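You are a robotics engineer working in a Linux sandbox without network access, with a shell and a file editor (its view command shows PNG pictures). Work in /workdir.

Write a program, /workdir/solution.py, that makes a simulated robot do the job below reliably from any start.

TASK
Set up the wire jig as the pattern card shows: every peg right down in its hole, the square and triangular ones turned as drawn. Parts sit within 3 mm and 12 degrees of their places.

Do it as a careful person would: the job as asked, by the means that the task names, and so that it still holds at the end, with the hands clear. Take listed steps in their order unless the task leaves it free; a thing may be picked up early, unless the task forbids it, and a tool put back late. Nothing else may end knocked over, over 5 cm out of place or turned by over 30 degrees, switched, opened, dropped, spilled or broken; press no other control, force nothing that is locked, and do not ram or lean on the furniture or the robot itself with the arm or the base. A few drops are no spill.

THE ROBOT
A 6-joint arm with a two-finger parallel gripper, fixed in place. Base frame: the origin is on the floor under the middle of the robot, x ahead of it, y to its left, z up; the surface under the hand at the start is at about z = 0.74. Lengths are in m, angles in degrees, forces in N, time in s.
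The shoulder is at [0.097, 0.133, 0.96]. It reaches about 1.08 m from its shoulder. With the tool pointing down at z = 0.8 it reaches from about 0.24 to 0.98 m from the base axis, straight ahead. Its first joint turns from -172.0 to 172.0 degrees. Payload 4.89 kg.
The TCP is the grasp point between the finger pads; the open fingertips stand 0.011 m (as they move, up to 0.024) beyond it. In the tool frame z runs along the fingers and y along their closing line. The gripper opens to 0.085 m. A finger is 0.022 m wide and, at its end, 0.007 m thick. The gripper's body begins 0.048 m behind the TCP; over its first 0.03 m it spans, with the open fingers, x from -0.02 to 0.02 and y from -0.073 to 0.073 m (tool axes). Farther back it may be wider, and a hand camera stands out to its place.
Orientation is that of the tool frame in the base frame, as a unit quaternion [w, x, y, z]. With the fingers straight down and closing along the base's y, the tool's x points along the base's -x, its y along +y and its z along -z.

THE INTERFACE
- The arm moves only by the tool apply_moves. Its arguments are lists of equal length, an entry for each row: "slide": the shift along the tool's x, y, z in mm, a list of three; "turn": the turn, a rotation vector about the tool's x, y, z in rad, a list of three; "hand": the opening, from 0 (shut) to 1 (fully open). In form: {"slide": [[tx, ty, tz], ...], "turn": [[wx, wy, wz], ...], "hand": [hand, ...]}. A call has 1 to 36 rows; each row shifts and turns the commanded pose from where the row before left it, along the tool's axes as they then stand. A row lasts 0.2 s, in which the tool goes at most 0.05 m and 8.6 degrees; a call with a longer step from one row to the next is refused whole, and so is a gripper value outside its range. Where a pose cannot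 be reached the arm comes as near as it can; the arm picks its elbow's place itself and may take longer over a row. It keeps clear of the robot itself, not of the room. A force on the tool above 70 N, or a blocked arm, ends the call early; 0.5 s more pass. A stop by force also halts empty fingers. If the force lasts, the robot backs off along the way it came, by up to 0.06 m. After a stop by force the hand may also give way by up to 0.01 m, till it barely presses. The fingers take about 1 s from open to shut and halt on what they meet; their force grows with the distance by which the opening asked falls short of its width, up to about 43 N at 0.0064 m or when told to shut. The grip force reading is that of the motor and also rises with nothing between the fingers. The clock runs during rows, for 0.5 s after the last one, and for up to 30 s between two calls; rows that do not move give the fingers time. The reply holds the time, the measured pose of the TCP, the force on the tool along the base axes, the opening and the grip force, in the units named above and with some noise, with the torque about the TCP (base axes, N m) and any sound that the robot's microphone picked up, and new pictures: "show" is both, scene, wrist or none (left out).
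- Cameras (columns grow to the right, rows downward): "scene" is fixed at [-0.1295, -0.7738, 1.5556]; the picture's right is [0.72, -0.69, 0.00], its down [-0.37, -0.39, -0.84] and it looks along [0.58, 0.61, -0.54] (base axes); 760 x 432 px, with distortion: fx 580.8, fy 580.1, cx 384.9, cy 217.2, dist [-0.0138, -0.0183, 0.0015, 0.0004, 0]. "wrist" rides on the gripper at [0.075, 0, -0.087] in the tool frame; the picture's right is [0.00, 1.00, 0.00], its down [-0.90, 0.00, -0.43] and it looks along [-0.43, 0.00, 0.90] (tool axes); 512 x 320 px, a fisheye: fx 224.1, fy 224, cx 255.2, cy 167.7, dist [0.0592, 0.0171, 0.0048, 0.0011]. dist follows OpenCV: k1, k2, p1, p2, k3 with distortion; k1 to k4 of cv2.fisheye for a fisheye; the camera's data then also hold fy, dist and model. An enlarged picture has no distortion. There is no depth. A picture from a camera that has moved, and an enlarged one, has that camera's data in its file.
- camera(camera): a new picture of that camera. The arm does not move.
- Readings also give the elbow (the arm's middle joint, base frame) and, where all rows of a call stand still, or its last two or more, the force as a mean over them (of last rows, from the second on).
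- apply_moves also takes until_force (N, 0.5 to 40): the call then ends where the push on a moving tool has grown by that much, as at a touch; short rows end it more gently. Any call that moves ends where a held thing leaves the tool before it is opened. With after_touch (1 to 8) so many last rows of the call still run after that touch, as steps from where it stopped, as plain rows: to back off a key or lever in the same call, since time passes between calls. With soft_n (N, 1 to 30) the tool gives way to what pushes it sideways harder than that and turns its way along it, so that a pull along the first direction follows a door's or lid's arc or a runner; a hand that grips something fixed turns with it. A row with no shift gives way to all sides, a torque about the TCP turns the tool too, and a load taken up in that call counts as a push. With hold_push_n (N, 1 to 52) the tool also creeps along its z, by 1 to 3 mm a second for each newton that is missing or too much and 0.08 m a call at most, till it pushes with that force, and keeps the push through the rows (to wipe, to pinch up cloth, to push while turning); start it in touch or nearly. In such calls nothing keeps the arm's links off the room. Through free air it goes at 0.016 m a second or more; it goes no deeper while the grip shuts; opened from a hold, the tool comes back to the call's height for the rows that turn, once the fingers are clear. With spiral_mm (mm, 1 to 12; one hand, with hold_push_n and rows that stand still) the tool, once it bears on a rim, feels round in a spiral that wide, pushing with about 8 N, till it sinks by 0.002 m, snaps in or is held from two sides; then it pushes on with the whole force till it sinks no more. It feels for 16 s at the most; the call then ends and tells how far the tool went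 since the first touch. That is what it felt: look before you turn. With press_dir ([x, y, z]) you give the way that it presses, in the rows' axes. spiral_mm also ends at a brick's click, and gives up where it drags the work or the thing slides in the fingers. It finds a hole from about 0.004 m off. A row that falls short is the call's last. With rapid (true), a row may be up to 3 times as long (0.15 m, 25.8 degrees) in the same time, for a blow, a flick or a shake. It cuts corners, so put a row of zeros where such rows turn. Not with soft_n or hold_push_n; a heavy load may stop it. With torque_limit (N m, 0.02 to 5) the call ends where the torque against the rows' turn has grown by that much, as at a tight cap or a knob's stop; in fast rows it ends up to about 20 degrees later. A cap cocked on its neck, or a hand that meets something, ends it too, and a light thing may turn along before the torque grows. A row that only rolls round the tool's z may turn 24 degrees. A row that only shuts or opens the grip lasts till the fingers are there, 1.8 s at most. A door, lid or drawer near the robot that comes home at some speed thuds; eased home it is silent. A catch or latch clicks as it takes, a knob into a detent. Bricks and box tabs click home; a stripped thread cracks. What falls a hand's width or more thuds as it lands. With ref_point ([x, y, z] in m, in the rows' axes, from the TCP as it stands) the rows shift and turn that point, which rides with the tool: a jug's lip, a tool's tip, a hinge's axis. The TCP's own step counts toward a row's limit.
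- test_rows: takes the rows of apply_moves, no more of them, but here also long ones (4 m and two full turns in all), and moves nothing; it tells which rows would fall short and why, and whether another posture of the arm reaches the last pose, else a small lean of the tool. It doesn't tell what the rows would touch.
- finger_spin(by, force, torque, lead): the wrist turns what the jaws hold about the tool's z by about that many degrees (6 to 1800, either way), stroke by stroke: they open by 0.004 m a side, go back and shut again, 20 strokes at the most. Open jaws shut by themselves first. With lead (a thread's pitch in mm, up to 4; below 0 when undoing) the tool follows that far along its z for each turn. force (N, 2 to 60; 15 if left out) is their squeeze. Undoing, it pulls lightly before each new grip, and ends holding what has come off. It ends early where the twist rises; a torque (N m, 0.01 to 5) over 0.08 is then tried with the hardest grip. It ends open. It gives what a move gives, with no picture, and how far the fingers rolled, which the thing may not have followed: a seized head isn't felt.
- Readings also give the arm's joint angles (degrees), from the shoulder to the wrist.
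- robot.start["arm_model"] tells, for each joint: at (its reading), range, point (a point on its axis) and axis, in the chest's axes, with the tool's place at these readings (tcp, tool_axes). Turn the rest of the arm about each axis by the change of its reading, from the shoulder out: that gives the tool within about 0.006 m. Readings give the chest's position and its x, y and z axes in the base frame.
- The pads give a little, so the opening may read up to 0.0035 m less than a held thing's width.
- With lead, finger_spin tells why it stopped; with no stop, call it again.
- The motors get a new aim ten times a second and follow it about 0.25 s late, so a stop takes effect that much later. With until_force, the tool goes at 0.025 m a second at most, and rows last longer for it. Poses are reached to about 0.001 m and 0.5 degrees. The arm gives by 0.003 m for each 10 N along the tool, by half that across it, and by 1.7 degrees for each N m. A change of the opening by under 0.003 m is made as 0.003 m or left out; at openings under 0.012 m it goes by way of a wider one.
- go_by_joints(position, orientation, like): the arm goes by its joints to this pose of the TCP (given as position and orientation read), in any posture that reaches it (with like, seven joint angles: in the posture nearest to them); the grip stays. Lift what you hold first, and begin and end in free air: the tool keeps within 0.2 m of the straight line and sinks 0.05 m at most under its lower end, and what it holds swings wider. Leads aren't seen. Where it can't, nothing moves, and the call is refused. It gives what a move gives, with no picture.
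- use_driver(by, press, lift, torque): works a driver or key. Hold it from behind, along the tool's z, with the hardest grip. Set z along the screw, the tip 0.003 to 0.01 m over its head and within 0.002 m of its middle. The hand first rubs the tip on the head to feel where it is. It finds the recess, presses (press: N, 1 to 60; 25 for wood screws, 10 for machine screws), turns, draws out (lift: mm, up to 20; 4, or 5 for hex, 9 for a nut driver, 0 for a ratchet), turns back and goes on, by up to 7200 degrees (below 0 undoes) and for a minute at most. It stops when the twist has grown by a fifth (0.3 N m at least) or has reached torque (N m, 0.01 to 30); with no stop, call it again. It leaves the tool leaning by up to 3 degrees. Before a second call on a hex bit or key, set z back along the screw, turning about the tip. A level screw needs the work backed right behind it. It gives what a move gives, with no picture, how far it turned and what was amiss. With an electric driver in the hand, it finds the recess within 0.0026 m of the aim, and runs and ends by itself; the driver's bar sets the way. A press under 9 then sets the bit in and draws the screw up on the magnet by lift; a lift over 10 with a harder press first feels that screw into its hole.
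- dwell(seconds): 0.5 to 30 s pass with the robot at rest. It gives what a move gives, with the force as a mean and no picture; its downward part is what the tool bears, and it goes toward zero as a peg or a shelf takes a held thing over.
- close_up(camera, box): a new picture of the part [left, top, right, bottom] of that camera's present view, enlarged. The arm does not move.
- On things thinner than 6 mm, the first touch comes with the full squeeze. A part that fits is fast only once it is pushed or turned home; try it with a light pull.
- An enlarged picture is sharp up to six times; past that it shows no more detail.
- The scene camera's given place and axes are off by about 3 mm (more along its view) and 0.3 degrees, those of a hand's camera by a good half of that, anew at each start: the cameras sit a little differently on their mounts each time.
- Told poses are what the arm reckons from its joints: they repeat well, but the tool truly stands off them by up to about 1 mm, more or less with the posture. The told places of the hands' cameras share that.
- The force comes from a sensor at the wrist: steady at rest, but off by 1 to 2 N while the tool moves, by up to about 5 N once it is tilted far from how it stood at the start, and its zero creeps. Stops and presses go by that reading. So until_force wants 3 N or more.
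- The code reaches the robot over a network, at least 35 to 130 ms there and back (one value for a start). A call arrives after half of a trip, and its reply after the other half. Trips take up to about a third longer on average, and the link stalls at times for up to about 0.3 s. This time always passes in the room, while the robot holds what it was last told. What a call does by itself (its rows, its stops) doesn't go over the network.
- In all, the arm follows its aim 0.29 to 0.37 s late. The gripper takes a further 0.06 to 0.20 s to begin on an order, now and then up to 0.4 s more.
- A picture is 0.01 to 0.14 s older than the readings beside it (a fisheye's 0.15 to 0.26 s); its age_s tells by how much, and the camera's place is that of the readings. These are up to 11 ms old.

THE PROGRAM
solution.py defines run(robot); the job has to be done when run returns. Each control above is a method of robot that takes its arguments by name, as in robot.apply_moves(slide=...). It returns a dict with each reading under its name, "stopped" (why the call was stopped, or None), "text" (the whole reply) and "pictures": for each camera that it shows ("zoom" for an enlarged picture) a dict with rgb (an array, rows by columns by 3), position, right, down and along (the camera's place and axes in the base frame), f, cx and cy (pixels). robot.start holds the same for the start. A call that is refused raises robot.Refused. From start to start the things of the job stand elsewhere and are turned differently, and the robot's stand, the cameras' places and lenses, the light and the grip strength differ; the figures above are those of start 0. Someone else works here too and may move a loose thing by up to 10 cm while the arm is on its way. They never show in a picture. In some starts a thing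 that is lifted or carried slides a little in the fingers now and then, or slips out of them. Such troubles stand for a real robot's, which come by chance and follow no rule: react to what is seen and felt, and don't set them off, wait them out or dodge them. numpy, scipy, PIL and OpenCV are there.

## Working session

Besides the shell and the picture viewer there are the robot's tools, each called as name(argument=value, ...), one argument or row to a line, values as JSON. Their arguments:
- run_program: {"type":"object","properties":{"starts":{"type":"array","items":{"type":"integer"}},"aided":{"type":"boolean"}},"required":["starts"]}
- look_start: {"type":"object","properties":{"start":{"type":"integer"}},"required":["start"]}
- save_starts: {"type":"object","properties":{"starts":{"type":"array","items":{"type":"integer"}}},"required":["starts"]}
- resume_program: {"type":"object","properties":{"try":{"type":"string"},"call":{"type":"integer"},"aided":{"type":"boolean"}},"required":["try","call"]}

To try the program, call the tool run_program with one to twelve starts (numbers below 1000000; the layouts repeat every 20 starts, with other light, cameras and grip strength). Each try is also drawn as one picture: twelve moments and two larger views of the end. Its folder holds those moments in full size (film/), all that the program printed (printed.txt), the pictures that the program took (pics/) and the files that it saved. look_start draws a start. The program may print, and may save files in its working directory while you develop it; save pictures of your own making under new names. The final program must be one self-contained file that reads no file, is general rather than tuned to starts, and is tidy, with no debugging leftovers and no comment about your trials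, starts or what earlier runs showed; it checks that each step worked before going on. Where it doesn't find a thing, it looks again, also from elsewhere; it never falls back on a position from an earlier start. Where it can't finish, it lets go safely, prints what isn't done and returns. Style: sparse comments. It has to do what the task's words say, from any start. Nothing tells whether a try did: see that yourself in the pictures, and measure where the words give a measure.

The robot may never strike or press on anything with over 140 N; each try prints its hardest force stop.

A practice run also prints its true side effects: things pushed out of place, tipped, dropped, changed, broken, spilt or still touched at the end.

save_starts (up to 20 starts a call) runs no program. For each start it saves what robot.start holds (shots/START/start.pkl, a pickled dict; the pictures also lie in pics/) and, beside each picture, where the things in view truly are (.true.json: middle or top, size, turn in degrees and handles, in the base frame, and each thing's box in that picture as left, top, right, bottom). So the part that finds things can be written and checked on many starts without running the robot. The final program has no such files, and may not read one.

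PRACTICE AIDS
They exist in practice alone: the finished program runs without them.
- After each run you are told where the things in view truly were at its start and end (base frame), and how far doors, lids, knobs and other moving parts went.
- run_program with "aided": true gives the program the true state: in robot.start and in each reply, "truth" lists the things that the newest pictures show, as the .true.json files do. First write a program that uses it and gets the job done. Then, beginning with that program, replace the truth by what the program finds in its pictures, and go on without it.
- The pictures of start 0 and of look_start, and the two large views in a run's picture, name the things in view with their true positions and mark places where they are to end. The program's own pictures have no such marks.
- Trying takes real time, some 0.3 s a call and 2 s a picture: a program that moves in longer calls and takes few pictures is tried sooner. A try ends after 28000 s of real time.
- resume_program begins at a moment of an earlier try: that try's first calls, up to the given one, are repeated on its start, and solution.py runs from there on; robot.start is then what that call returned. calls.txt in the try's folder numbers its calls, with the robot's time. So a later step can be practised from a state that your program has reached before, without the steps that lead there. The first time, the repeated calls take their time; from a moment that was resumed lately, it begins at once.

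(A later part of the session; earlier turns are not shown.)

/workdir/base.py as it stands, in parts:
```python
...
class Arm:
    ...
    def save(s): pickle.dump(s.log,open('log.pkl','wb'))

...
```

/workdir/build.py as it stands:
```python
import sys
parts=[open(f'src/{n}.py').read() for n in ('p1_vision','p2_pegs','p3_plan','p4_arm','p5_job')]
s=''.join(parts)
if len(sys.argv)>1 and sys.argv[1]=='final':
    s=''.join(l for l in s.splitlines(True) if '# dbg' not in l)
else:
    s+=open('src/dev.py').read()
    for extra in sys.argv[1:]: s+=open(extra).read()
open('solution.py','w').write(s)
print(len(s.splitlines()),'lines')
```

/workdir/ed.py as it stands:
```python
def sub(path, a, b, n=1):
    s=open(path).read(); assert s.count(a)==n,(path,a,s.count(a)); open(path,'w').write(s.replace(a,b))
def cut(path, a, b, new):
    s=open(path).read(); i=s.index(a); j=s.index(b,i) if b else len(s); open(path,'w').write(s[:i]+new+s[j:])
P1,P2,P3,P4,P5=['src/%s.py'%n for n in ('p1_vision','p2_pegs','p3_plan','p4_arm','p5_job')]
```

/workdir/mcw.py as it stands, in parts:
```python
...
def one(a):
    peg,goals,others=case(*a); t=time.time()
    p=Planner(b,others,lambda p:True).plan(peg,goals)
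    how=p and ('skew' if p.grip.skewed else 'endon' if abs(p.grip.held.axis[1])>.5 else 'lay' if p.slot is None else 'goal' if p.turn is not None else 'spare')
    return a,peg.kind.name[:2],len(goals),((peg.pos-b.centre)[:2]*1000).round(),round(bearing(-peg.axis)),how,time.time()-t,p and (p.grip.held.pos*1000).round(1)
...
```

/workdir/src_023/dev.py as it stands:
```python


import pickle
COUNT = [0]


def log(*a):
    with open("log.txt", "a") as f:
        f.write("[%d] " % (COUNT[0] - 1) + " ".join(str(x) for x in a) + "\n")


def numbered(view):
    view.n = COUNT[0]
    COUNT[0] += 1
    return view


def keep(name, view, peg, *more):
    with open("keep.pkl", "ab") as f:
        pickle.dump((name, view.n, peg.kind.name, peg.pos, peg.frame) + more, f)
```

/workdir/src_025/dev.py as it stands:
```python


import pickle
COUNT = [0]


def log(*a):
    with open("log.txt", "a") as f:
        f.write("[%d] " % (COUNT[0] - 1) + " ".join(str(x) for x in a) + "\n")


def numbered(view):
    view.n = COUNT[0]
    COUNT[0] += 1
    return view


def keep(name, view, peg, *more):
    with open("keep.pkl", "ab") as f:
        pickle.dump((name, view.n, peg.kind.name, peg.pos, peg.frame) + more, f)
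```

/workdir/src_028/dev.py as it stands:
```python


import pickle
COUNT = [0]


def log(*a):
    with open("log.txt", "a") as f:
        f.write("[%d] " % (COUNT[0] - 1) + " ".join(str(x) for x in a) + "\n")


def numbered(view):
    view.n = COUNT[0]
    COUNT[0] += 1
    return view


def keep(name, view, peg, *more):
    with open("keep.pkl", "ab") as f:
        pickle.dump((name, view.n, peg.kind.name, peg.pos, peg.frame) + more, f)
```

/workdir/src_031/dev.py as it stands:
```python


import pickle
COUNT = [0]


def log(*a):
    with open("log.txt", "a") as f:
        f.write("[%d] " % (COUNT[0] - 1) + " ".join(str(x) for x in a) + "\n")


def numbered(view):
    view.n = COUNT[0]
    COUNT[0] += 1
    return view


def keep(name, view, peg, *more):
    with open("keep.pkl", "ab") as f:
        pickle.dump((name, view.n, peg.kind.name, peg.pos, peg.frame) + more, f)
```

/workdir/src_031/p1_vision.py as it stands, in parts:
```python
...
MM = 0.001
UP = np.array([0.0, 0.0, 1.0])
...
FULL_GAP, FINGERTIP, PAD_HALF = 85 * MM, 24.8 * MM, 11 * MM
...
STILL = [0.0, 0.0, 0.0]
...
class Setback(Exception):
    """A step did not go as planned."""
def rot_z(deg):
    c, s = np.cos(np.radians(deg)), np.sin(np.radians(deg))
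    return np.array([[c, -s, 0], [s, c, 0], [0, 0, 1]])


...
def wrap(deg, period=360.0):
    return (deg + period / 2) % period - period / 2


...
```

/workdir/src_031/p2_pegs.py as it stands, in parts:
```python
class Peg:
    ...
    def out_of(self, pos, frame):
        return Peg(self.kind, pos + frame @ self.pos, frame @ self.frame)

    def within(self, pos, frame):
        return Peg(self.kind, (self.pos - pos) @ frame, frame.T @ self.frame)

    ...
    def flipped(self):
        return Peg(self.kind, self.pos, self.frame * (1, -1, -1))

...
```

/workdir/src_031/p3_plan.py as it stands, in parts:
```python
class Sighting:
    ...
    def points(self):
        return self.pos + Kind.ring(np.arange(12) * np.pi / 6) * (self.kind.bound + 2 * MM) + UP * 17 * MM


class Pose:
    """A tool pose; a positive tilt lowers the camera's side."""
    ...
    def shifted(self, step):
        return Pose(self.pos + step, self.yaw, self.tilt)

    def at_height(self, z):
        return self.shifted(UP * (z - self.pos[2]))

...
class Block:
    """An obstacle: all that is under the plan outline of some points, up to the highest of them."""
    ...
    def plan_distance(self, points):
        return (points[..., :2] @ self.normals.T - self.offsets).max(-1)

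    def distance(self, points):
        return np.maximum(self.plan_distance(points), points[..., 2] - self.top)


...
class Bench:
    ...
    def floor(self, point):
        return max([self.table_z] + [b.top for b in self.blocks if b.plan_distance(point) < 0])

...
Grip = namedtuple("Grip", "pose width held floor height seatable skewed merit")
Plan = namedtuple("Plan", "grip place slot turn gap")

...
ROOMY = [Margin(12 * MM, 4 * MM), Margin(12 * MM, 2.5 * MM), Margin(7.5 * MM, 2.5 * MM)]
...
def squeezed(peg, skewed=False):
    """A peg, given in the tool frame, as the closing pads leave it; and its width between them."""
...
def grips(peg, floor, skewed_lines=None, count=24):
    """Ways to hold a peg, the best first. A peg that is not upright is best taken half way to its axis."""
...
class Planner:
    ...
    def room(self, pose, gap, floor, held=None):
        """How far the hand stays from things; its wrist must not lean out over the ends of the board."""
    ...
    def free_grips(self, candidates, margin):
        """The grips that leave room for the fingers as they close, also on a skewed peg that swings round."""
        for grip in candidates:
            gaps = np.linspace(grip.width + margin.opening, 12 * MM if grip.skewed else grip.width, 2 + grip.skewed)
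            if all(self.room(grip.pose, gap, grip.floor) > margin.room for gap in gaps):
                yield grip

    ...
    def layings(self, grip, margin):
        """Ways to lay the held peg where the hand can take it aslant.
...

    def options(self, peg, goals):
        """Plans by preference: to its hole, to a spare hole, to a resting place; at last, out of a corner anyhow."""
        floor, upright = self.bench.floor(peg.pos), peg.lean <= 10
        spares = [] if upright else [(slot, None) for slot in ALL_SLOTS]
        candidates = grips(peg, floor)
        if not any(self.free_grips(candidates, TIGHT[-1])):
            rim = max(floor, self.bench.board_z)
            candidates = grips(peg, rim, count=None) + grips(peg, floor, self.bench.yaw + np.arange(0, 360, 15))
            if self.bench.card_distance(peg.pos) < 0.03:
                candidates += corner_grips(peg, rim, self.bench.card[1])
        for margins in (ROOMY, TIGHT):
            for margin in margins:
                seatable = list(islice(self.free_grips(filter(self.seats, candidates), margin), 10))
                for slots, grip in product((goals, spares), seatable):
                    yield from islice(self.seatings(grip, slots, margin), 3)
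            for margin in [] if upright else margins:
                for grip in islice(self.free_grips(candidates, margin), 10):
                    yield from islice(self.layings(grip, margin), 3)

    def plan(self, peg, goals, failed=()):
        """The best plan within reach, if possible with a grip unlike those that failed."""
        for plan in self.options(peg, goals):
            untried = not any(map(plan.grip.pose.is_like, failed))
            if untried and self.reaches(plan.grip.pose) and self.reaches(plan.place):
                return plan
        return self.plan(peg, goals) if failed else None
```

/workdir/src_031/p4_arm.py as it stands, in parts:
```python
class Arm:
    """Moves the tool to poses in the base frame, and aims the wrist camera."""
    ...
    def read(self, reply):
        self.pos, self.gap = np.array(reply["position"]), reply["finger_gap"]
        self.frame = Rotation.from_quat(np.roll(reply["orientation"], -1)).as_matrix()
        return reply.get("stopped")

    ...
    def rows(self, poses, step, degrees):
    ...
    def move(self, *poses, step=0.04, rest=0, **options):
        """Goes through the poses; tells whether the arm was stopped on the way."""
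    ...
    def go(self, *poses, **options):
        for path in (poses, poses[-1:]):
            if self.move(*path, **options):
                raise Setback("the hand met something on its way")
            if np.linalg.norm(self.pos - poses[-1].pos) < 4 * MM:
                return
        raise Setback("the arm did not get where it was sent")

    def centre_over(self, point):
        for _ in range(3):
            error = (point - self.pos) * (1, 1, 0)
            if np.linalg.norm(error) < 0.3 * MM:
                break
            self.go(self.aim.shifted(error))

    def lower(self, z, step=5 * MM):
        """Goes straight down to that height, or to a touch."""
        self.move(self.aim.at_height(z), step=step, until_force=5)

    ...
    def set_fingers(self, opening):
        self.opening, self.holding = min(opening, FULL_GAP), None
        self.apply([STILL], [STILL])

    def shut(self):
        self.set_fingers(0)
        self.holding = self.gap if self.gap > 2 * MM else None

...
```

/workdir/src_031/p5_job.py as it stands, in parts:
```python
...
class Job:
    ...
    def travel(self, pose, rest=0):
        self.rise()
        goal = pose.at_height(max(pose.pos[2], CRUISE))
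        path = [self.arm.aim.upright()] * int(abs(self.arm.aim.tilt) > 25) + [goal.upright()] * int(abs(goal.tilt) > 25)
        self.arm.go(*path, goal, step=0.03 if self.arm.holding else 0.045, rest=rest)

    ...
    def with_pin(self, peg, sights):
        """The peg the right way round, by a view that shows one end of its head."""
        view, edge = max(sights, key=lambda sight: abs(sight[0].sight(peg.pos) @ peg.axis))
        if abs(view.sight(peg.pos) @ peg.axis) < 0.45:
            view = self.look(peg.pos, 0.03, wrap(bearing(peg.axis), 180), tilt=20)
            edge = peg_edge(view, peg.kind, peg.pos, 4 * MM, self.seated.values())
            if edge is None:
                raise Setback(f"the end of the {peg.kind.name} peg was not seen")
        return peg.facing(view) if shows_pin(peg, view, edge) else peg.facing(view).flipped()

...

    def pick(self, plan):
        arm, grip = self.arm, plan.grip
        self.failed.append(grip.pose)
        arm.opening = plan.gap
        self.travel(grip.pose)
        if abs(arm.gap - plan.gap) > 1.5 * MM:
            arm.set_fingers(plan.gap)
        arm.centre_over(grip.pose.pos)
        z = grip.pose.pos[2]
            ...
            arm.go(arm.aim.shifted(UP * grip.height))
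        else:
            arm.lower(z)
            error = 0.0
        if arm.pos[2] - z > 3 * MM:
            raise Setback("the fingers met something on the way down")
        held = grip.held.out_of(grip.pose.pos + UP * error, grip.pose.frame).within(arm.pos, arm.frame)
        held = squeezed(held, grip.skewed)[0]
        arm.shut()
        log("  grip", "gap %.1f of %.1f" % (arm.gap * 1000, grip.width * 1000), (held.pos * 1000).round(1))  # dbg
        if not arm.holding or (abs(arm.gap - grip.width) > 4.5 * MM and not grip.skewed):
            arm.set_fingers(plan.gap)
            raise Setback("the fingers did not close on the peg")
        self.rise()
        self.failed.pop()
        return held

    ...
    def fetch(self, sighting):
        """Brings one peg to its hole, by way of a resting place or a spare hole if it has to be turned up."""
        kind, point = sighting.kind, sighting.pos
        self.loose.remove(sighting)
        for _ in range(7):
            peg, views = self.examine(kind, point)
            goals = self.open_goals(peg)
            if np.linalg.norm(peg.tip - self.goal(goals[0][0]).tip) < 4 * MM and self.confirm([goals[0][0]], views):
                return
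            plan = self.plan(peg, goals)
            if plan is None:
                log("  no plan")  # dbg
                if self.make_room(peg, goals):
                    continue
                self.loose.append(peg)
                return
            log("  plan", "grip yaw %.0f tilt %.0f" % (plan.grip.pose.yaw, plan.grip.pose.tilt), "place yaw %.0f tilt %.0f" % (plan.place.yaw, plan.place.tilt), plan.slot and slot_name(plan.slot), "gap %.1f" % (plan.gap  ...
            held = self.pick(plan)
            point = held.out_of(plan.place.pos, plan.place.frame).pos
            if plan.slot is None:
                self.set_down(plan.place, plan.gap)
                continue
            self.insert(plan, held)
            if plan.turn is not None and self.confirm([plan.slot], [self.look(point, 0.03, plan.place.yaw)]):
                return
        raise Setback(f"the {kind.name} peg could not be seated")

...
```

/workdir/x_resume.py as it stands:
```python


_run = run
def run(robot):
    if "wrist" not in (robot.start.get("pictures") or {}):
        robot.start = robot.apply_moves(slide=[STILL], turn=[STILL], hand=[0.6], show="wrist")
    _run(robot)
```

run_program(
  starts=[66,67,68,69,73,75,76,78],
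)

```text
start 66: the program ran to its end; ended at 938 s after 629 calls; force stops 0; side effects: none; picture: runs/032_start66/film.png
truly, at the start (base frame, m): large round peg middle [0.675, -0.26, 0.769], turned -90.0 degrees; medium round peg middle [0.675, 0.13, 0.769], turned -90.0 degrees; medium round peg middle [0.792, -0.188, 0.767], turned -156.0 degrees; medium round peg middle [0.567, 0.216, 0.761], turned -91.0 degrees; square peg middle [0.62, 0.13, 0.769], turned -45.0 degrees; square peg middle [0.666, -0.385, 0.767], turned -50.0 degrees; triangular peg middle [0.672, 0.178, 0.769], turned -60.0 degrees; small round peg middle [0.631, -0.177, 0.767], turned -15.0 degrees; small round peg middle [0.73, 0.13, 0.769], turned -90.0 degrees; small round peg middle [0.62, -0.26, 0.769], turned -90.0 degrees; small round peg middle [0.62, 0.18, 0.769], turned -90.0 degrees; small round peg middle [0.73, -0.26, 0.769], turned -90.0 degrees; small round peg middle [0.675, 0.23, 0.769], turned -90.0 degrees
truly, at the end (base frame, m): large round peg middle [0.675, -0.04, 0.773], turned -90.0 degrees; medium round peg middle [0.657, -0.094, 0.773], turned -57.0 degrees; medium round peg middle [0.729, -0.04, 0.773], turned -156.0 degrees; medium round peg middle [0.657, 0.014, 0.773], turned 102.0 degrees; square peg middle [0.711, -0.004, 0.773], turned -90.0 degrees; square peg middle [0.711, -0.076, 0.773], turned 0.0 degrees; triangular peg middle [0.623, -0.037, 0.773], turned 149.0 degrees; small round peg middle [0.693, -0.112, 0.773], turned -77.0 degrees; small round peg middle [0.621, -0.004, 0.773], turned -120.0 degrees; small round peg middle [0.621, -0.076, 0.773], turned -146.0 degrees; small round peg middle [0.729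, 0.032, 0.773], turned -90.0 degrees; small round peg middle [0.729, -0.112, 0.773], turned -90.0 degrees; small round peg middle [0.693, 0.032, 0.773], turned -90.0 degrees; steel peg plate middle [0.675, -0.04, 0.76], turned -90.0 degrees; grey project board middle [0.675, -0.04, 0.752], turned -90.0 degrees; pattern card middle [0.947, -0.04, 0.873], turned -90.0 degrees
Setback: practice drop
Setback: practice drop
Setback: practice drop
Setback: practice drop
Setback: practice drop
Setback: the peg has left the fingers
All 13 pegs are in their holes.

start 67: the program ran to its end; ended at 986 s after 688 calls; force stops 0; side effects: none; picture: runs/032_start67/film.png
truly, at the start (base frame, m): large round peg middle [0.625, -0.26, 0.769], turned -90.0 degrees; medium round peg middle [0.625, 0.13, 0.769], turned -90.0 degrees; medium round peg middle [0.744, -0.209, 0.767], turned 16.0 degrees; medium round peg middle [0.57, 0.23, 0.769], turned -90.0 degrees; square peg middle [0.57, 0.13, 0.769], turned -45.0 degrees; square peg middle [0.621, -0.406, 0.767], turned 75.0 degrees; triangular peg middle [0.622, 0.179, 0.769], turned -60.0 degrees; small round peg middle [0.582, -0.162, 0.758], turned -2.0 degrees; small round peg middle [0.68, 0.13, 0.769], turned -90.0 degrees; small round peg middle [0.57, -0.26, 0.769], turned -90.0 degrees; small round peg middle [0.57, 0.18, 0.769], turned -90.0 degrees; small round peg middle [0.68, -0.26, 0.769], turned -90.0 degrees; small round peg middle [0.625, 0.23, 0.769], turned -90.0 degrees; steel peg plate middle [0.625, -0.04, 0.76], turned -90.0 degrees; grey project board middle [0.625, -0.04, 0.752], turned -90.0 degrees; pattern card middle [0.897, -0.04, 0.873], turned -90.0 degrees
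truly, at the end (base frame, m): large round peg middle [0.625, -0.039, 0.773], turned -91.0 degrees; medium round peg middle [0.607, 0.015, 0.773], turned -31.0 degrees; medium round peg middle [0.607, -0.094, 0.773], turned 15.0 degrees; medium round peg middle [0.679, -0.039, 0.773], turned 63.0 degrees; square peg middle [0.661, -0.004, 0.773], turned -88.0 degrees; square peg middle [0.661, -0.076, 0.773], turned 90.0 degrees; triangular peg middle [0.568, -0.04, 0.773], turned -87.0 degrees; small round peg middle [0.571, -0.004, 0.773], turned -1.0 degrees; small round peg middle [0.679, 0.033, 0.773], turned -90.0 degrees; small round peg middle [0.643, -0.111, 0.773], turned -90.0 degrees; small round peg middle [0.571, -0.076, 0.773], turned -102.0 degrees; small round peg middle [0.679, -0.111, 0.773], turned -73.0 degrees; small round peg middle [0.643, 0.032, 0.773], turned -89.0 degrees; steel peg plate middle [0.625, -0.04, 0.76], turned -90.0 degrees; grey project board middle [0.625, -0.04, 0.752], turned -90.0 degrees; pattern card middle [0.897, -0.04, 0.873], turned -90.0 degrees
Setback: practice drop
Setback: practice drop
Setback: practice drop
Setback: practice drop
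Setback: practice drop
All 13 pegs are in their holes.

start 68: the program ran to its end; ended at 755 s after 535 calls; force stops 0; side effects: none; picture: runs/032_start68/film.png
truly, at the start (base frame, m): large round peg middle [0.625, -0.26, 0.769], turned -90.0 degrees; medium round peg middle [0.625, 0.13, 0.769], turned -90.0 degrees; medium round peg middle [0.772, -0.221, 0.767], turned 57.0 degrees; medium round peg middle [0.57, 0.23, 0.769], turned -90.0 degrees; square peg middle [0.57, 0.13, 0.769], turned -45.0 degrees; square peg middle [0.625, -0.31, 0.769], turned -45.0 degrees; triangular peg middle [0.622, 0.179, 0.769], turned -60.0 degrees; small round peg middle [0.591, -0.161, 0.767], turned -35.0 degrees; small round peg middle [0.65, 0.094, 0.767], turned 168.0 degrees; small round peg middle [0.57, -0.26, 0.769], turned -90.0 degrees; small round peg middle [0.57, 0.18, 0.769], turned -90.0 degrees; small round peg middle [0.68, -0.26, 0.769], turned -90.0 degrees; small round peg middle [0.625, 0.23, 0.769], turned -90.0 degrees; steel peg plate middle [0.625, -0.04, 0.76], turned -90.0 degrees; grey project board middle [0.625, -0.04, 0.752], turned -90.0 degrees
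truly, at the end (base frame, m): large round peg middle [0.625, -0.039, 0.773], turned -59.0 degrees; medium round peg middle [0.679, -0.04, 0.773], turned -58.0 degrees; medium round peg middle [0.607, -0.094, 0.773], turned 56.0 degrees; medium round peg middle [0.607, 0.014, 0.773], turned -34.0 degrees; square peg middle [0.661, -0.003, 0.773], turned -90.0 degrees; square peg middle [0.661, -0.075, 0.773], turned 0.0 degrees; triangular peg middle [0.573, -0.042, 0.773], turned 31.0 degrees; small round peg middle [0.643, -0.111, 0.773], turned 39.0 degrees; small round peg middle [0.643, 0.033, 0.773], turned -102.0 degrees; small round peg middle [0.679, -0.112, 0.773], turned -90.0 degrees; small round peg middle [0.679, 0.033, 0.773], turned -80.0 degrees; small round peg middle [0.571, -0.075, 0.773], turned -90.0 degrees; small round peg middle [0.571, -0.004, 0.773], turned -64.0 degrees; steel peg plate middle [0.625, -0.04, 0.76], turned -90.0 degrees; grey project board middle [0.625, -0.04, 0.752], turned -90.0 degrees; pattern card middle [0.897, -0.04, 0.873], turned -90.0 degrees
Setback: practice drop
Setback: practice drop
Setback: practice drop
Setback: practice drop
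Setback: practice drop
All 13 pegs are in their holes.

start 69: the program ran to its end; ended at 1064 s after 740 calls; force stops 0; side effects: none; picture: runs/032_start69/film.png
truly, at the start (base frame, m): large round peg middle [0.725, -0.31, 0.769], turned -90.0 degrees; medium round peg middle [0.725, 0.08, 0.769], turned -90.0 degrees; medium round peg middle [0.767, -0.206, 0.761], turned 1.0 degrees; medium round peg middle [0.67, 0.18, 0.769], turned -90.0 degrees; square peg middle [0.68, 0.041, 0.767], turned -140.0 degrees; square peg middle [0.703, -0.448, 0.767], turned -172.0 degrees; triangular peg middle [0.722, 0.129, 0.769], turned -60.0 degrees; small round peg middle [0.67, -0.26, 0.769], turned -90.0 degrees; small round peg middle [0.78, 0.08, 0.769], turned -90.0 degrees; small round peg middle [0.67, -0.31, 0.769], turned -90.0 degrees; small round peg middle [0.67, 0.13, 0.769], turned -90.0 degrees; small round peg middle [0.78, -0.31, 0.769], turned -90.0 degrees; small round peg middle [0.725, 0.18, 0.769], turned -90.0 degrees
truly, at the end (base frame, m): large round peg middle [0.725, -0.09, 0.773], turned -90.0 degrees; medium round peg middle [0.779, -0.09, 0.773], turned -60.0 degrees; medium round peg middle [0.707, -0.144, 0.773], turned 67.0 degrees; medium round peg middle [0.707, -0.035, 0.773], turned -90.0 degrees; square peg middle [0.761, -0.054, 0.773], turned 180.0 degrees; square peg middle [0.761, -0.125, 0.773], turned 180.0 degrees; triangular peg middle [0.668, -0.09, 0.773], turned -89.0 degrees; small round peg middle [0.671, -0.126, 0.773], turned -79.0 degrees; small round peg middle [0.671, -0.054, 0.773], turned -149.0 degrees; small round peg middle [0.743, -0.161, 0.773], turned -90.0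 degrees; small round peg middle [0.779, -0.017, 0.773], turned -90.0 degrees; small round peg middle [0.779, -0.162, 0.773], turned -90.0 degrees; small round peg middle [0.743, -0.018, 0.773], turned -92.0 degrees; steel peg plate middle [0.725, -0.09, 0.76], turned -90.0 degrees; grey project board middle [0.725, -0.09, 0.752], turned -90.0 degrees; pattern card middle [0.997, -0.09, 0.873], turned -90.0 degrees
Setback: practice drop
Setback: the peg has slipped in the fingers
Setback: practice drop
Setback: practice drop
Setback: practice drop
Setback: practice drop
All 13 pegs are in their holes.

start 73: the program ran to its end; ended at 983 s after 666 calls; force stops 0; side effects: none; picture: runs/032_start73/film.png
truly, at the start (base frame, m): large round peg middle [0.625, -0.26, 0.769], turned -90.0 degrees; medium round peg middle [0.625, 0.13, 0.769], turned -90.0 degrees; medium round peg middle [0.726, -0.177, 0.767], turned -139.0 degrees; medium round peg middle [0.57, 0.23, 0.769], turned -90.0 degrees; square peg middle [0.574, 0.074, 0.76], turned 174.0 degrees; square peg middle [0.631, -0.345, 0.767], turned 116.0 degrees; triangular peg middle [0.622, 0.179, 0.769], turned -60.0 degrees; small round peg middle [0.57, -0.21, 0.769], turned -90.0 degrees; small round peg middle [0.68, 0.13, 0.769], turned -90.0 degrees; small round peg middle [0.57, -0.26, 0.769], turned -90.0 degrees; small round peg middle [0.57, 0.18, 0.769], turned -90.0 degrees; small round peg middle [0.68, -0.26, 0.769], turned -90.0 degrees; small round peg middle [0.625, 0.23, 0.769], turned -90.0 degrees; steel peg plate middle [0.625, -0.04, 0.76], turned -90.0 degrees; grey project board middle [0.625, -0.04, 0.752], turned -90.0 degrees; pattern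 card middle [0.899, -0.035, 0.873], turned -90.0 degrees
truly, at the end (base frame, m): large round peg middle [0.625, -0.04, 0.773], turned -90.0 degrees; medium round peg middle [0.607, -0.094, 0.773], turned -59.0 degrees; medium round peg middle [0.679, -0.04, 0.773], turned -139.0 degrees; medium round peg middle [0.607, 0.014, 0.773], turned 167.0 degrees; square peg middle [0.661, -0.003, 0.773], turned -91.0 degrees; square peg middle [0.661, -0.076, 0.773], turned 90.0 degrees; triangular peg middle [0.568, -0.04, 0.773], turned -89.0 degrees; small round peg middle [0.643, -0.111, 0.773], turned -90.0 degrees; small round peg middle [0.571, -0.004, 0.773], turned 180.0 degrees; small round peg middle [0.571, -0.076, 0.773], turned -78.0 degrees; small round peg middle [0.679, 0.033, 0.773], turned -90.0 degrees; small round peg middle [0.679, -0.112, 0.773], turned -86.0 degrees; small round peg middle [0.643, 0.032, 0.773], turned -90.0 degrees; steel peg plate middle [0.625, -0.04, 0.76], turned -90.0 degrees; grey project board middle [0.625, -0.04, 0.752], turned -90.0 degrees; pattern card middle [0.899, -0.035, 0.873], turned -90.0 degrees
Setback: practice drop
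Setback: practice drop
Setback: practice drop
Setback: practice drop
Setback: practice drop
All 13 pegs are in their holes.

start 75: the program ran to its end; ended at 982 s after 672 calls; force stops 0; side effects: none; picture: runs/032_start75/film.png
truly, at the start (base frame, m): large round peg middle [0.725, -0.31, 0.769], turned -90.0 degrees; medium round peg middle [0.725, 0.08, 0.769], turned -90.0 degrees; medium round peg middle [0.849, -0.231, 0.767], turned 158.0 degrees; medium round peg middle [0.67, 0.18, 0.769], turned -90.0 degrees; square peg middle [0.673, 0.03, 0.76], turned 11.0 degrees; square peg middle [0.725, -0.36, 0.769], turned -45.0 degrees; triangular peg middle [0.722, 0.129, 0.769], turned -60.0 degrees; small round peg middle [0.67, -0.26, 0.769], turned -90.0 degrees; small round peg middle [0.78, 0.08, 0.769], turned -90.0 degrees; small round peg middle [0.67, -0.31, 0.769], turned -90.0 degrees; small round peg middle [0.67, 0.13, 0.769], turned -90.0 degrees; small round peg middle [0.78, -0.31, 0.769], turned -90.0 degrees; small round peg middle [0.725, 0.18, 0.769], turned -90.0 degrees
truly, at the end (base frame, m): large round peg middle [0.725, -0.089, 0.773], turned -59.0 degrees; medium round peg middle [0.707, -0.036, 0.773], turned -59.0 degrees; medium round peg middle [0.779, -0.089, 0.773], turned 158.0 degrees; medium round peg middle [0.707, -0.144, 0.773], turned -101.0 degrees; square peg middle [0.761, -0.126, 0.773], turned -179.0 degrees; square peg middle [0.761, -0.053, 0.773], turned -90.0 degrees; triangular peg middle [0.701, 0.025, 0.757], turned 7.0 degrees; small round peg middle [0.743, -0.161, 0.773], turned -90.0 degrees; small round peg middle [0.671, -0.053, 0.773], turned 1.0 degrees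; small round peg middle [0.671, -0.126, 0.773], turned 170.0 degrees; small round peg middle [0.779, -0.017, 0.773], turned -90.0 degrees; small round peg middle [0.779, -0.161, 0.773], turned -90.0 degrees; small round peg middle [0.743, -0.017, 0.773], turned -90.0 degrees; steel peg plate middle [0.725, -0.09, 0.76], turned -90.0 degrees; grey project board middle [0.725, -0.09, 0.752], turned -90.0 degrees; pattern card middle [1.0, -0.112, 0.873], turned -90.0 degrees
Setback: practice drop
Setback: practice drop
Setback: practice drop
Setback: practice drop
Not done: no peg in E1

start 76: the program ran to its end; ended at 660 s after 469 calls; force stops 0; side effects: none; picture: runs/032_start76/film.png
truly, at the start (base frame, m): large round peg middle [0.675, -0.31, 0.769], turned -90.0 degrees; medium round peg middle [0.675, 0.08, 0.769], turned -90.0 degrees; medium round peg middle [0.745, -0.212, 0.761], turned 179.0 degrees; medium round peg middle [0.62, 0.18, 0.769], turned -90.0 degrees; square peg middle [0.62, 0.08, 0.769], turned -45.0 degrees; square peg middle [0.675, -0.438, 0.767], turned -55.0 degrees; triangular peg middle [0.672, 0.128, 0.769], turned -60.0 degrees; small round peg middle [0.636, -0.225, 0.767], turned 67.0 degrees; small round peg middle [0.698, 0.036, 0.767], turned 106.0 degrees; small round peg middle [0.62, -0.31, 0.769], turned -90.0 degrees; small round peg middle [0.62, 0.13, 0.769], turned -90.0 degrees; small round peg middle [0.73, -0.31, 0.769], turned -90.0 degrees; small round peg middle [0.675, 0.18, 0.769], turned -90.0 degrees; steel peg plate middle [0.675, -0.09, 0.76], turned -90.0 degrees; grey project board middle [0.675, -0.09, 0.752], turned -90.0 degrees
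truly, at the end (base frame, m): large round peg middle [0.675, -0.09, 0.773], turned -90.0 degrees; medium round peg middle [0.657, -0.036, 0.773], turned -60.0 degrees; medium round peg middle [0.657, -0.144, 0.773], turned -169.0 degrees; medium round peg middle [0.729, -0.09, 0.773], turned 116.0 degrees; square peg middle [0.711, -0.054, 0.773], turned 0.0 degrees; square peg middle [0.711, -0.126, 0.773], turned -90.0 degrees; triangular peg middle [0.622, -0.087, 0.773], turned 149.0 degrees; small round peg middle [0.693, -0.162, 0.773], turned 158.0 degrees; small round peg middle [0.693, -0.018, 0.773], turned -180.0 degrees; small round peg middle [0.729, -0.162, 0.773], turned -90.0 degrees; small round peg middle [0.621, -0.054, 0.773], turned -120.0 degrees; small round peg middle [0.621, -0.126, 0.773], turned -60.0 degrees; small round peg middle [0.729, -0.018, 0.773], turned -90.0 degrees; steel peg plate middle [0.675, -0.09, 0.76], turned -90.0 degrees; grey project board middle [0.675, -0.09, 0.752], turned -90.0 degrees; pattern card middle [0.951, -0.061, 0.873], turned -90.0 degrees
Setback: practice drop
Setback: practice drop
All 13 pegs are in their holes.

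start 78: the program ran to its end; ended at 954 s after 675 calls; force stops 0; side effects: none; picture: runs/032_start78/film.png
truly, at the start (base frame, m): large round peg middle [0.675, -0.31, 0.769], turned -90.0 degrees; medium round peg middle [0.675, 0.08, 0.769], turned -90.0 degrees; medium round peg middle [0.805, -0.253, 0.767], turned -22.0 degrees; medium round peg middle [0.62, 0.18, 0.769], turned -90.0 degrees; square peg middle [0.62, 0.08, 0.769], turned -45.0 degrees; square peg middle [0.675, -0.36, 0.769], turned -45.0 degrees; triangular peg middle [0.672, 0.128, 0.769], turned -60.0 degrees; small round peg middle [0.651, -0.212, 0.767], turned 11.0 degrees; small round peg middle [0.708, 0.028, 0.758], turned 1.0 degrees; small round peg middle [0.62, -0.31, 0.769], turned -90.0 degrees; small round peg middle [0.62, 0.13, 0.769], turned -90.0 degrees; small round peg middle [0.73, -0.31, 0.769], turned -90.0 degrees; small round peg middle [0.675, 0.18, 0.769], turned -90.0 degrees; steel peg plate middle [0.675, -0.09, 0.76], turned -90.0 degrees; grey project board middle [0.675, -0.09, 0.752], turned -90.0 degrees; pattern card middle [0.947, -0.09, 0.873], turned -90.0 degrees
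truly, at the end (base frame, m): large round peg middle [0.675, -0.09, 0.773], turned -59.0 degrees; medium round peg middle [0.657, -0.144, 0.773], turned -59.0 degrees; medium round peg middle [0.729, -0.09, 0.773], turned -12.0 degrees; medium round peg middle [0.657, -0.036, 0.773], turned -90.0 degrees; square peg middle [0.711, -0.054, 0.773], turned -89.0 degrees; square peg middle [0.711, -0.126, 0.773], turned -90.0 degrees; triangular peg middle [0.623, -0.093, 0.773], turned 30.0 degrees; small round peg middle [0.621, -0.126, 0.773], turned 56.0 degrees; small round peg middle [0.621, -0.054, 0.773], turned 26.0 degrees; small round peg middle [0.693, -0.162, 0.773], turned -90.0 degrees; small round peg middle [0.729, -0.018, 0.773], turned -90.0 degrees; small round peg middle [0.729, -0.162, 0.773], turned -102.0 degrees; small round peg middle [0.693, -0.018, 0.773], turned -91.0 degrees; steel peg plate middle [0.675, -0.09, 0.76], turned -90.0 degrees; grey project board middle [0.675, -0.09, 0.752], turned -90.0 degrees; pattern card middle [0.947, -0.09, 0.873], turned -90.0 degrees
Setback: practice drop
Setback: the peg has left the fingers
Setback: practice drop
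Setback: practice drop
Setback: practice drop
Setback: practice drop
Setback: the peg has left the fingers
All 13 pegs are in their holes.
```

```bash
cd /workdir; grep -v "apply\|holes\|chart\|cal\|card\|seated\|contrast" runs/032_start75/log.txt | grep -A1 "peg tri" | grep -v "^--" | cut -c1-120 | head -8;  python3 - <<'E'
import glob,re
from PIL import Image
f=sorted(glob.glob('runs/032_start75/pics/*_zoom.png'),key=lambda s:int(s.split('/')[-1].split('_')[0]))
n=int(re.findall(r'\[(\d+)\] peg tri',open('runs/032_start75/log.txt').read())[-1])
ims=[Image.open(f[i]).resize((400,400)) for i in (n-1,n)]
W=Image.new('RGB',(800,400))
for i,im in enumerate(ims): W.paste(im,(400*i,0))
W.save('/tmp/a.png')
E
```

```text
[54] peg triangular [726.3 131.4 773.5] lean 0.3 pin 5 face 30.0 agree 0.99
[54]   plan grip yaw 60 tilt 0 place yaw 31 tilt 0 E1 gap 30.9
[63] peg triangular [705.9  22.  758. ] lean 90.0 pin 97 face -70.5 agree 0.85
[63]   no plan
[124] peg triangular [706.   21.7 758.2] lean 90.0 pin 97 face -160.2 agree 0.84
[124]   no plan
[127] peg triangular [705.8  21.8 758.5] lean 90.0 pin 97 face -148.3 agree 0.83
[127]   no plan
```

View /tmp/a.png

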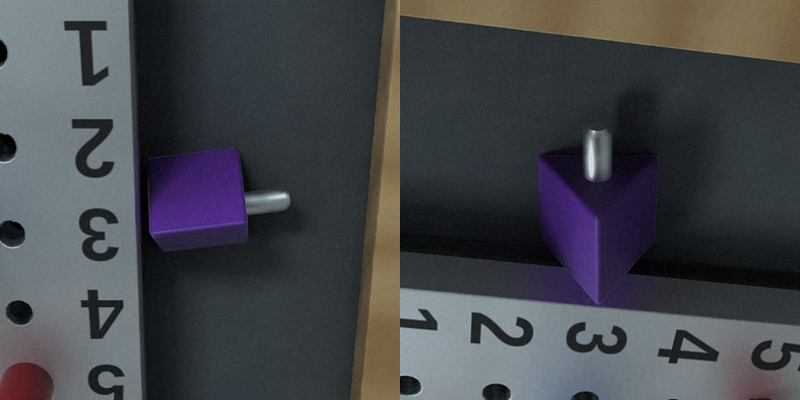

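```bash
cd /workdir && python3 - <<'E'
from ed import *
sub(P3,'Plan = namedtuple("Plan", "grip place slot turn gap")','Plan = namedtuple("Plan", "grip place slot turn gap pushed", defaults=[False])')
sub(P3,'''    def options(self, peg, goals):
        """Plans by preference: to its hole, to a spare hole, to a resting place; at last, out of a corner anyhow."""
''','''    def pushes(self, peg, floor):
        """Ways to push a peg between the open fingers along the edge beside it, out into the open."""
        walls, height = [block for block in self.blocks if block.top > floor + 2 * MM], 1.5 * MM
        for steps, turn, side in product(range(3, 16), self.bench.yaw + np.arange(0, 360, 90), (0, -5 * MM, 5 * MM)):
            way = np.outer(np.arange(steps + 1) * 0.01, rot_z(turn)[:, 0])
            clearance = np.min([wall.plan_distance(peg.points() + way[:, None]).min(1) for wall in walls], 0)
            if clearance.min() < -MM or clearance[-1] < 0.015 or self.bench.floor(peg.pos + way[-1]) != floor:
                continue
            extent = (peg.points() - peg.pos) @ rot_z(turn)[:, 0]
            middle, gap = (extent.max() + extent.min()) / 2, np.ptp(extent) + 8 * MM
            pose = Pose(peg.pos + rot_z(turn) @ (middle, side, floor + height + FINGERTIP - peg.pos[2]),
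                        wrap(turn - 90, 180))
            if all(self.room(pose.shifted(step), gap, floor) > 2 * MM for step in way):
                grip = Grip(pose, gap, peg.within(pose.pos, pose.frame), floor, height, False, True, 0)
                yield Plan(grip, pose.shifted(way[-1]), None, None, gap, pushed=True)

    def options(self, peg, goals):
        """Plans by preference: to its hole, to a spare hole, to a resting place; at last, out of a corner anyhow."""
''')
sub(P3,'''                    yield from islice(self.layings(grip, margin), 3)
''','''                    yield from islice(self.layings(grip, margin), 3)
        if floor <= self.bench.board_z and not upright:
            yield from islice(self.pushes(peg, floor), 3)
''')
cut(P5,'    def pick(self, plan):','        arm.shut()\n        log("  grip"','''    def straddle(self, plan):
        """Lowers the open fingers round a peg, and gives its pose in the tool frame."""
        arm, grip = self.arm, plan.grip
        self.failed.append(grip.pose)
        arm.opening = plan.gap
        self.travel(grip.pose)
        if abs(arm.gap - plan.gap) > 1.5 * MM:
            arm.set_fingers(plan.gap)
        arm.centre_over(grip.pose.pos)
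        z = grip.pose.pos[2]
        if grip.height < 3 * MM:
            arm.lower(z + 4 * MM)
            arm.lower(z - grip.height - 3 * MM, 1.5 * MM)
            log("  floor felt at %.1f" % ((arm.pos[2] + grip.height - z) * 1000))  # dbg
            error = arm.pos[2] + grip.height - z
            arm.go(arm.aim.shifted(UP * grip.height))
        else:
            arm.lower(z)
            error = 0.0
        if arm.pos[2] - z > 3 * MM:
            raise Setback("the fingers met something on the way down")
        return grip.held.out_of(grip.pose.pos + UP * error, grip.pose.frame).within(arm.pos, arm.frame)

    def push(self, plan):
        """Pushes a peg along the board, and tells where it has got to."""
        arm, peg = self.arm, self.straddle(plan)
        arm.move(plan.place.at_height(arm.aim.pos[2]), step=5 * MM, until_force=5)
        return peg.out_of(arm.pos, arm.frame).pos

    def pick(self, plan):
        arm, grip = self.arm, plan.grip
        held = squeezed(self.straddle(plan), grip.skewed)[0]
''')
sub(P5,'''            held = self.pick(plan)
            point =''','''            if plan.pushed:
                point = self.push(plan)
                continue
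            held = self.pick(plan)
            point =''')
sub(P5,'''"gap %.1f" % (plan.gap * 1000))''','''"gap %.1f" % (plan.gap * 1000), "PUSH" * plan.pushed)''')
E
python3 build.py; export OMP_NUM_THREADS=1; sed -i "s/how=p and ('skew'/how=p and ('push' if p.pushed else 'skew'/" mcw.py; python3 mcw.py 250 | cut -c1-200; python3 build.py x_resume.py; tail -1 runs/032_start75/calls.txt
```

```text
1391 lines
plate Counter({'endon': 122, 'skew': 54, 'lay': 54, 'goal': 15, 'spare': 3, None: 2}) time [0.2 0.7 1.8]
   36 tr 1 [-91. -51.] -176;   247 tr 1 [-99. -83.] -24;
holder Counter({'endon': 122, 'lay': 63, 'skew': 54, 'goal': 8, 'push': 1, 'spare': 1, None: 1}) time [0.2 0.5 1.3]
   247 tr 1 [-98. 159.] -24;
board Counter({'endon': 109, 'skew': 73, 'lay': 53, 'goal': 10, 'spare': 2, None: 2, 'push': 1}) time [0.2 0.4 1.8]
   36 tr 1 [-171. -209.] -176;   97 me 3 [ 142. -410.] 172;
1398 lines
672 981.6 s apply_moves
```

```bash
cd /workdir && python3 - <<'E'
from ed import *
cut(P3,'    def pushes(self, peg, floor):','    def options(self','''    def pushes(self, peg, floor):
        """Ways to push a peg between the open fingers along the edge beside it, to where it can be taken."""
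        walls, height = [block for block in self.blocks if block.top > floor + 2 * MM], 1.5 * MM
        for steps, turn in product(range(3, 18, 2), self.bench.yaw + np.arange(0, 360, 90)):
            frame = rot_z(turn)
            way = np.outer(np.arange(steps + 1) * 0.01, frame[:, 0])
            moved = peg.out_of(way[-1], np.eye(3))
            if (any(wall.plan_distance(peg.points() + way[:, None]).min() < -MM for wall in walls)
                    or self.bench.floor(moved.pos) != floor or not any(self.free_grips(grips(moved, floor), ROOMY[0]))):
                continue
            extent = (peg.points() - peg.pos) @ frame[:, 0]
            middle, gap = (extent.max() + extent.min()) / 2, np.ptp(extent) + 8 * MM
            for side in (0, -5 * MM, 5 * MM):
                pose = Pose(peg.pos + frame @ (middle, side, 0), wrap(turn - 90, 180))
                pose = pose.at_height(floor + height + FINGERTIP)
                if all(self.room(pose.shifted(step), gap, floor) > 2 * MM for step in way):
                    grip = Grip(pose, gap, peg.within(pose.pos, pose.frame), floor, height, False, True, 0)
                    yield Plan(grip, pose.shifted(way[-1]), None, None, gap, pushed=True)

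''')
E
python3 build.py; export OMP_NUM_THREADS=1; python3 mcw.py 250 | cut -c1-200; python3 build.py x_resume.py
```

```text
1394 lines
plate Counter({'endon': 122, 'skew': 54, 'lay': 54, 'goal': 15, 'spare': 3, 'push': 2}) time [0.2 0.7 1.9]

holder Counter({'endon': 122, 'lay': 63, 'skew': 54, 'goal': 8, 'push': 2, 'spare': 1}) time [0.2 0.5 1.2]

board Counter({'endon': 109, 'skew': 73, 'lay': 53, 'goal': 10, 'spare': 2, None: 2, 'push': 1}) time [0.2 0.4 1.7]
   36 tr 1 [-171. -209.] -176;   97 me 3 [ 142. -410.] 172;
1401 lines
```

resume_program(
  try="032_start75",
  call=671,
)

```text
start 75: the program ran to its end; ended at 1404 s after 263 calls; force stops 0; side effects: none; picture: runs/033_start75/film.png
truly, at the start (base frame, m): large round peg middle [0.725, -0.31, 0.769], turned -90.0 degrees; medium round peg middle [0.725, 0.08, 0.769], turned -90.0 degrees; medium round peg middle [0.849, -0.231, 0.767], turned 158.0 degrees; medium round peg middle [0.67, 0.18, 0.769], turned -90.0 degrees; square peg middle [0.673, 0.03, 0.76], turned 11.0 degrees; square peg middle [0.725, -0.36, 0.769], turned -45.0 degrees; triangular peg middle [0.722, 0.129, 0.769], turned -60.0 degrees; small round peg middle [0.67, -0.26, 0.769], turned -90.0 degrees; small round peg middle [0.78, 0.08, 0.769], turned -90.0 degrees; small round peg middle [0.67, -0.31, 0.769], turned -90.0 degrees; small round peg middle [0.67, 0.13, 0.769], turned -90.0 degrees; small round peg middle [0.78, -0.31, 0.769], turned -90.0 degrees; small round peg middle [0.725, 0.18, 0.769], turned -90.0 degrees
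truly, at the end (base frame, m): large round peg middle [0.725, -0.089, 0.773], turned -59.0 degrees; medium round peg middle [0.707, -0.036, 0.773], turned -59.0 degrees; medium round peg middle [0.779, -0.089, 0.773], turned 158.0 degrees; medium round peg middle [0.707, -0.144, 0.773], turned -101.0 degrees; square peg middle [0.761, -0.126, 0.773], turned -179.0 degrees; square peg middle [0.761, -0.053, 0.773], turned -90.0 degrees; triangular peg middle [0.671, 0.026, 0.757], turned 0.0 degrees; small round peg middle [0.743, -0.161, 0.773], turned -90.0 degrees; small round peg middle [0.671, -0.053, 0.773], turned 1.0 degrees; small round peg middle [0.671, -0.126, 0.773], turned 170.0 degrees; small round peg middle [0.779, -0.017, 0.773], turned -90.0 degrees; small round peg middle [0.779, -0.161, 0.773], turned -90.0 degrees; small round peg middle [0.743, -0.017, 0.773], turned -90.0 degrees; steel peg plate middle [0.725, -0.09, 0.76], turned -90.0 degrees; grey project board middle [0.725, -0.09, 0.752], turned -90.0 degrees; pattern card middle [1.0, -0.112, 0.873], turned -90.0 degrees
Not done: no peg in E1
```

```bash
cd /workdir && n=$(grep -n "peg tri" runs/033_start75/log.txt | head -1 | cut -d: -f1); sed -n "$n,$((n+24))p" runs/033_start75/log.txt | cut -c1-130; grep "peg tri\|no plan\|PUSH" runs/033_start75/log.txt | tail -4 | cut -c1-110
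```

```text
[38] peg triangular [705.7  21.6 758.6] lean 90.0 pin 97 face -8.4 agree 0.87
[38]   plan grip yaw -90 tilt 0 place yaw -90 tilt 0 None gap 31.5 PUSH
[38]    apply 3 {} [706.8  27.5 848.5] 0.032 [0.3, 0.0, -2.6] None
[38]    apply 1 {} [705.4  26.3 848.2] 0.032 [0.6, -0.6, -2.8] None
[38]    apply 1 {} [706.3  26.9 848.1] 0.032 [0.7, 0.1, -2.9] None
[38]    apply 1 {} [705.3  26.  848.3] 0.032 [0.7, 0.0, -2.3] None
[38]    apply 14 {'until_force': 5} [704.9  26.4 782.5] 0.032 [0.6, -0.5, -2.6] None
[38]    apply 6 {'until_force': 5} [704.7  26.6 775.5] 0.032 [-0.1, -0.2, 1.4] None
[38]   floor felt at -0.7
[38]    apply 1 {} [704.7  26.6 775.5] 0.032 [0.5, -0.3, -1.7] None
[38]    apply 14 {'until_force': 5} [691.2  26.8 776.3] 0.032 [0.9, -0.1, -2.6] stopped in row 5: the force on the tool changed by
[38]    apply 5 {} [691.6  26.3 846.9] 0.032 [0.6, -0.2, -2.6] None
[38]    apply 15 {} [711.5 -58.7 846.2] 0.032 [0.9, 0.0, -2.5] None
[39]    apply 4 {} [710.9  21.5 846.4] 0.032 [1.2, 0.0, -3.1] None
[40]    apply 15 {} [696.1  29.4 846.9] 0.032 [1.0, 0.0, -2.8] None
[41]   pin contrast 2.16 facing 0.60
[41] peg triangular [695.5  22.4 757.9] lean 90.0 pin 90 face 36.4 agree 0.80
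[41]   plan grip yaw -90 tilt 0 place yaw -90 tilt 0 None gap 29.6 PUSH
[41]    apply 3 {} [696.   22.1 847.3] 0.0289 [1.1, -0.6, -2.2] None
[41]    apply 1 {} [695.9  22.1 847.1] 0.0289 [0.8, -0.6, -2.4] None
[41]    apply 1 {} [694.7  22.1 847.3] 0.0289 [0.9, 0.2, -2.4] None
[41]    apply 1 {} [695.4  23.1 847.1] 0.0289 [1.2, -0.8, -2.2] None
[41]    apply 14 {'until_force': 5} [695.3  22.9 780.5] 0.0289 [1.3, -0.1, -2.3] None
[41]    apply 6 {'until_force': 5} [695.8  23.  775.9] 0.0289 [0.1, 0.3, -1.9] stopped in row 6: the force on the tool changed by 
[41]   floor felt at -0.3
[107] peg triangular [675.   22.2 758.2] lean 89.9 pin -91 face 55.9 agree 0.78
[107]   no plan
[110] peg triangular [675.1  22.4 758. ] lean 89.9 pin -91 face 49.7 agree 0.78
[110]   no plan
```

```bash
cd /workdir && grep "peg tri\|no plan\|PUSH\|apply 1[0-9] {'until_force': 5}.*77[5-8]\.\|contrast [0-9].* facing 0.[56]" runs/033_start75/log.txt | sed -n 4,22p | cut -c1-125; python3 - <<'E'
import glob,re
from PIL import Image
f=sorted(glob.glob('runs/033_start75/pics/*_zoom.png'),key=lambda s:int(s.split('/')[-1].split('_')[0]))
f=f[-(int(re.findall(r'^\[(-?\d+)\]',open('runs/033_start75/log.txt').read(),re.M)[-1])+1):]
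ims=[Image.open(f[i]).resize((400,400)) for i in (108,109,110)]
W=Image.new('RGB',(1200,400))
for i,im in enumerate(ims): W.paste(im,(400*i,0))
W.save('/tmp/a.png')
E
```

```text
[38]    apply 14 {'until_force': 5} [691.2  26.8 776.3] 0.032 [0.9, -0.1, -2.6] stopped in row 5: the force on the tool chang
[41]   pin contrast 2.16 facing 0.60
[41] peg triangular [695.5  22.4 757.9] lean 90.0 pin 90 face 36.4 agree 0.80
[41]   plan grip yaw -90 tilt 0 place yaw -90 tilt 0 None gap 29.6 PUSH
[41]    apply 15 {'until_force': 5} [680.1  22.6 778. ] 0.0289 [0.9, 0.2, -2.8] stopped in row 6: the force on the tool chang
[44]   pin contrast 0.11 facing 0.59
[44] peg triangular [683.3  22.3 757.8] lean 90.1 pin 90 face 76.6 agree 0.82
[44]   plan grip yaw -90 tilt 0 place yaw -90 tilt 0 None gap 29.6 PUSH
[44]    apply 10 {'until_force': 5} [672.7  22.  777.4] 0.0289 [1.2, -0.3, -2.7] stopped in row 4: the force on the tool chan
[47]   pin contrast 0.42 facing 0.59
[47] peg triangular [675.2  22.5 757.8] lean 90.0 pin -91 face 175.6 agree 0.80
[47]   no plan
[50]   pin contrast 0.43 facing 0.59
[50] peg triangular [675.   22.1 758.5] lean 90.0 pin -90 face 121.6 agree 0.80
[50]   no plan
[59]   pin contrast 0.37 facing 0.59
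[59] peg triangular [675.3  22.5 757.5] lean 89.9 pin -91 face 152.3 agree 0.75
[59]   no plan
[62]   pin contrast 0.35 facing 0.59
```

View /tmp/a.png

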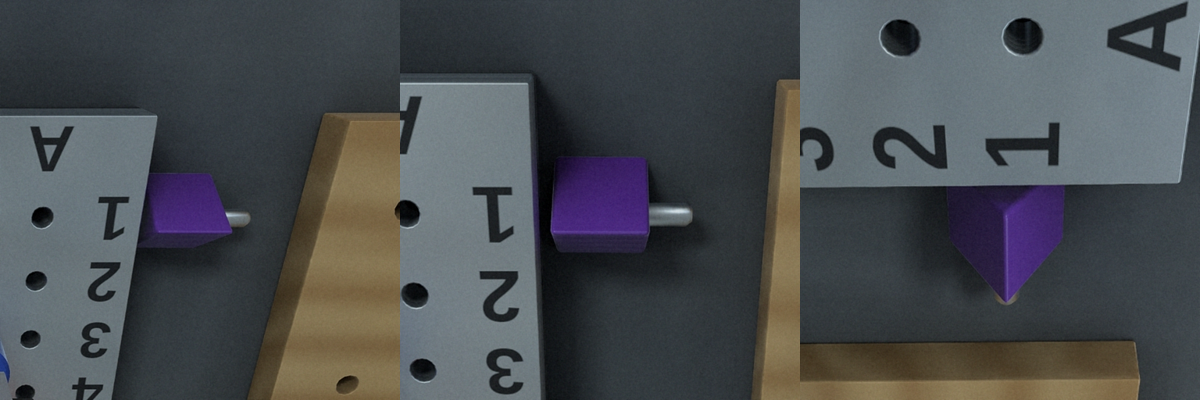

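```bash
cd /workdir && python3 - <<'E'
from ed import *
sub(P5,'''        """The peg the right way round, by a view that shows one end of its head."""
''','''        """The peg the right way round, by the room at its ends or else by a view that shows one of them."""
        blocks = self.bench.blocks + [Block(other.points()) for other in self.seated.values()]
        ways = [way for way in (peg, peg.flipped()) if all(block.distance(way.tip) > -1.5 * MM for block in blocks)]
        if len(ways) == 1 and abs(peg.lean - 90) < 10:
            return ways[0]
''')
sub(P5,"arm.go(arm.aim.shifted(UP * grip.height))","arm.go(arm.aim.at_height(arm.pos[2] + grip.height))")
E
cat > x_push.py <<'E'


def run(robot):
    robot.start = robot.apply_moves(slide=[STILL], turn=[STILL], hand=[0.032 / FULL_GAP], show="wrist")
    arm = Arm(robot); arm.opening = 0.032
    z0 = 0.7755
    for h in (0.3, 1.5, 4, 8):
        arm.go(arm.aim.at_height(z0 + h * MM))
        out = []
        for _ in range(4):
            s, t, f = arm.rows([arm.aim.shifted(np.array([-0.004, 0, 0]))], 0.002, 7.5)
            r = robot.apply_moves(slide=s, turn=t, hand=[0.032 / FULL_GAP] * len(s)); arm.read(r)
            arm.aim = arm.aim.shifted(np.array([-0.004, 0, 0]))
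            out.append(((arm.pos[[0, 2]] * 1000).round(1).tolist(), r["ft_force"]))
        log(h, out)
E
python3 build.py x_push.py; grep -c "" runs/033_start75/calls.txt; grep -n "test_rows" runs/033_start75/calls.txt | tail -6 | tr '\n' ';'
```

```text
1413 lines
934
751:751 1074.6 s test_rows;752:752 1074.7 s test_rows;768:768 1101.2 s test_rows;769:769 1101.3 s test_rows;785:785 1127.2 s test_rows;786:786 1127.3 s test_rows;
```

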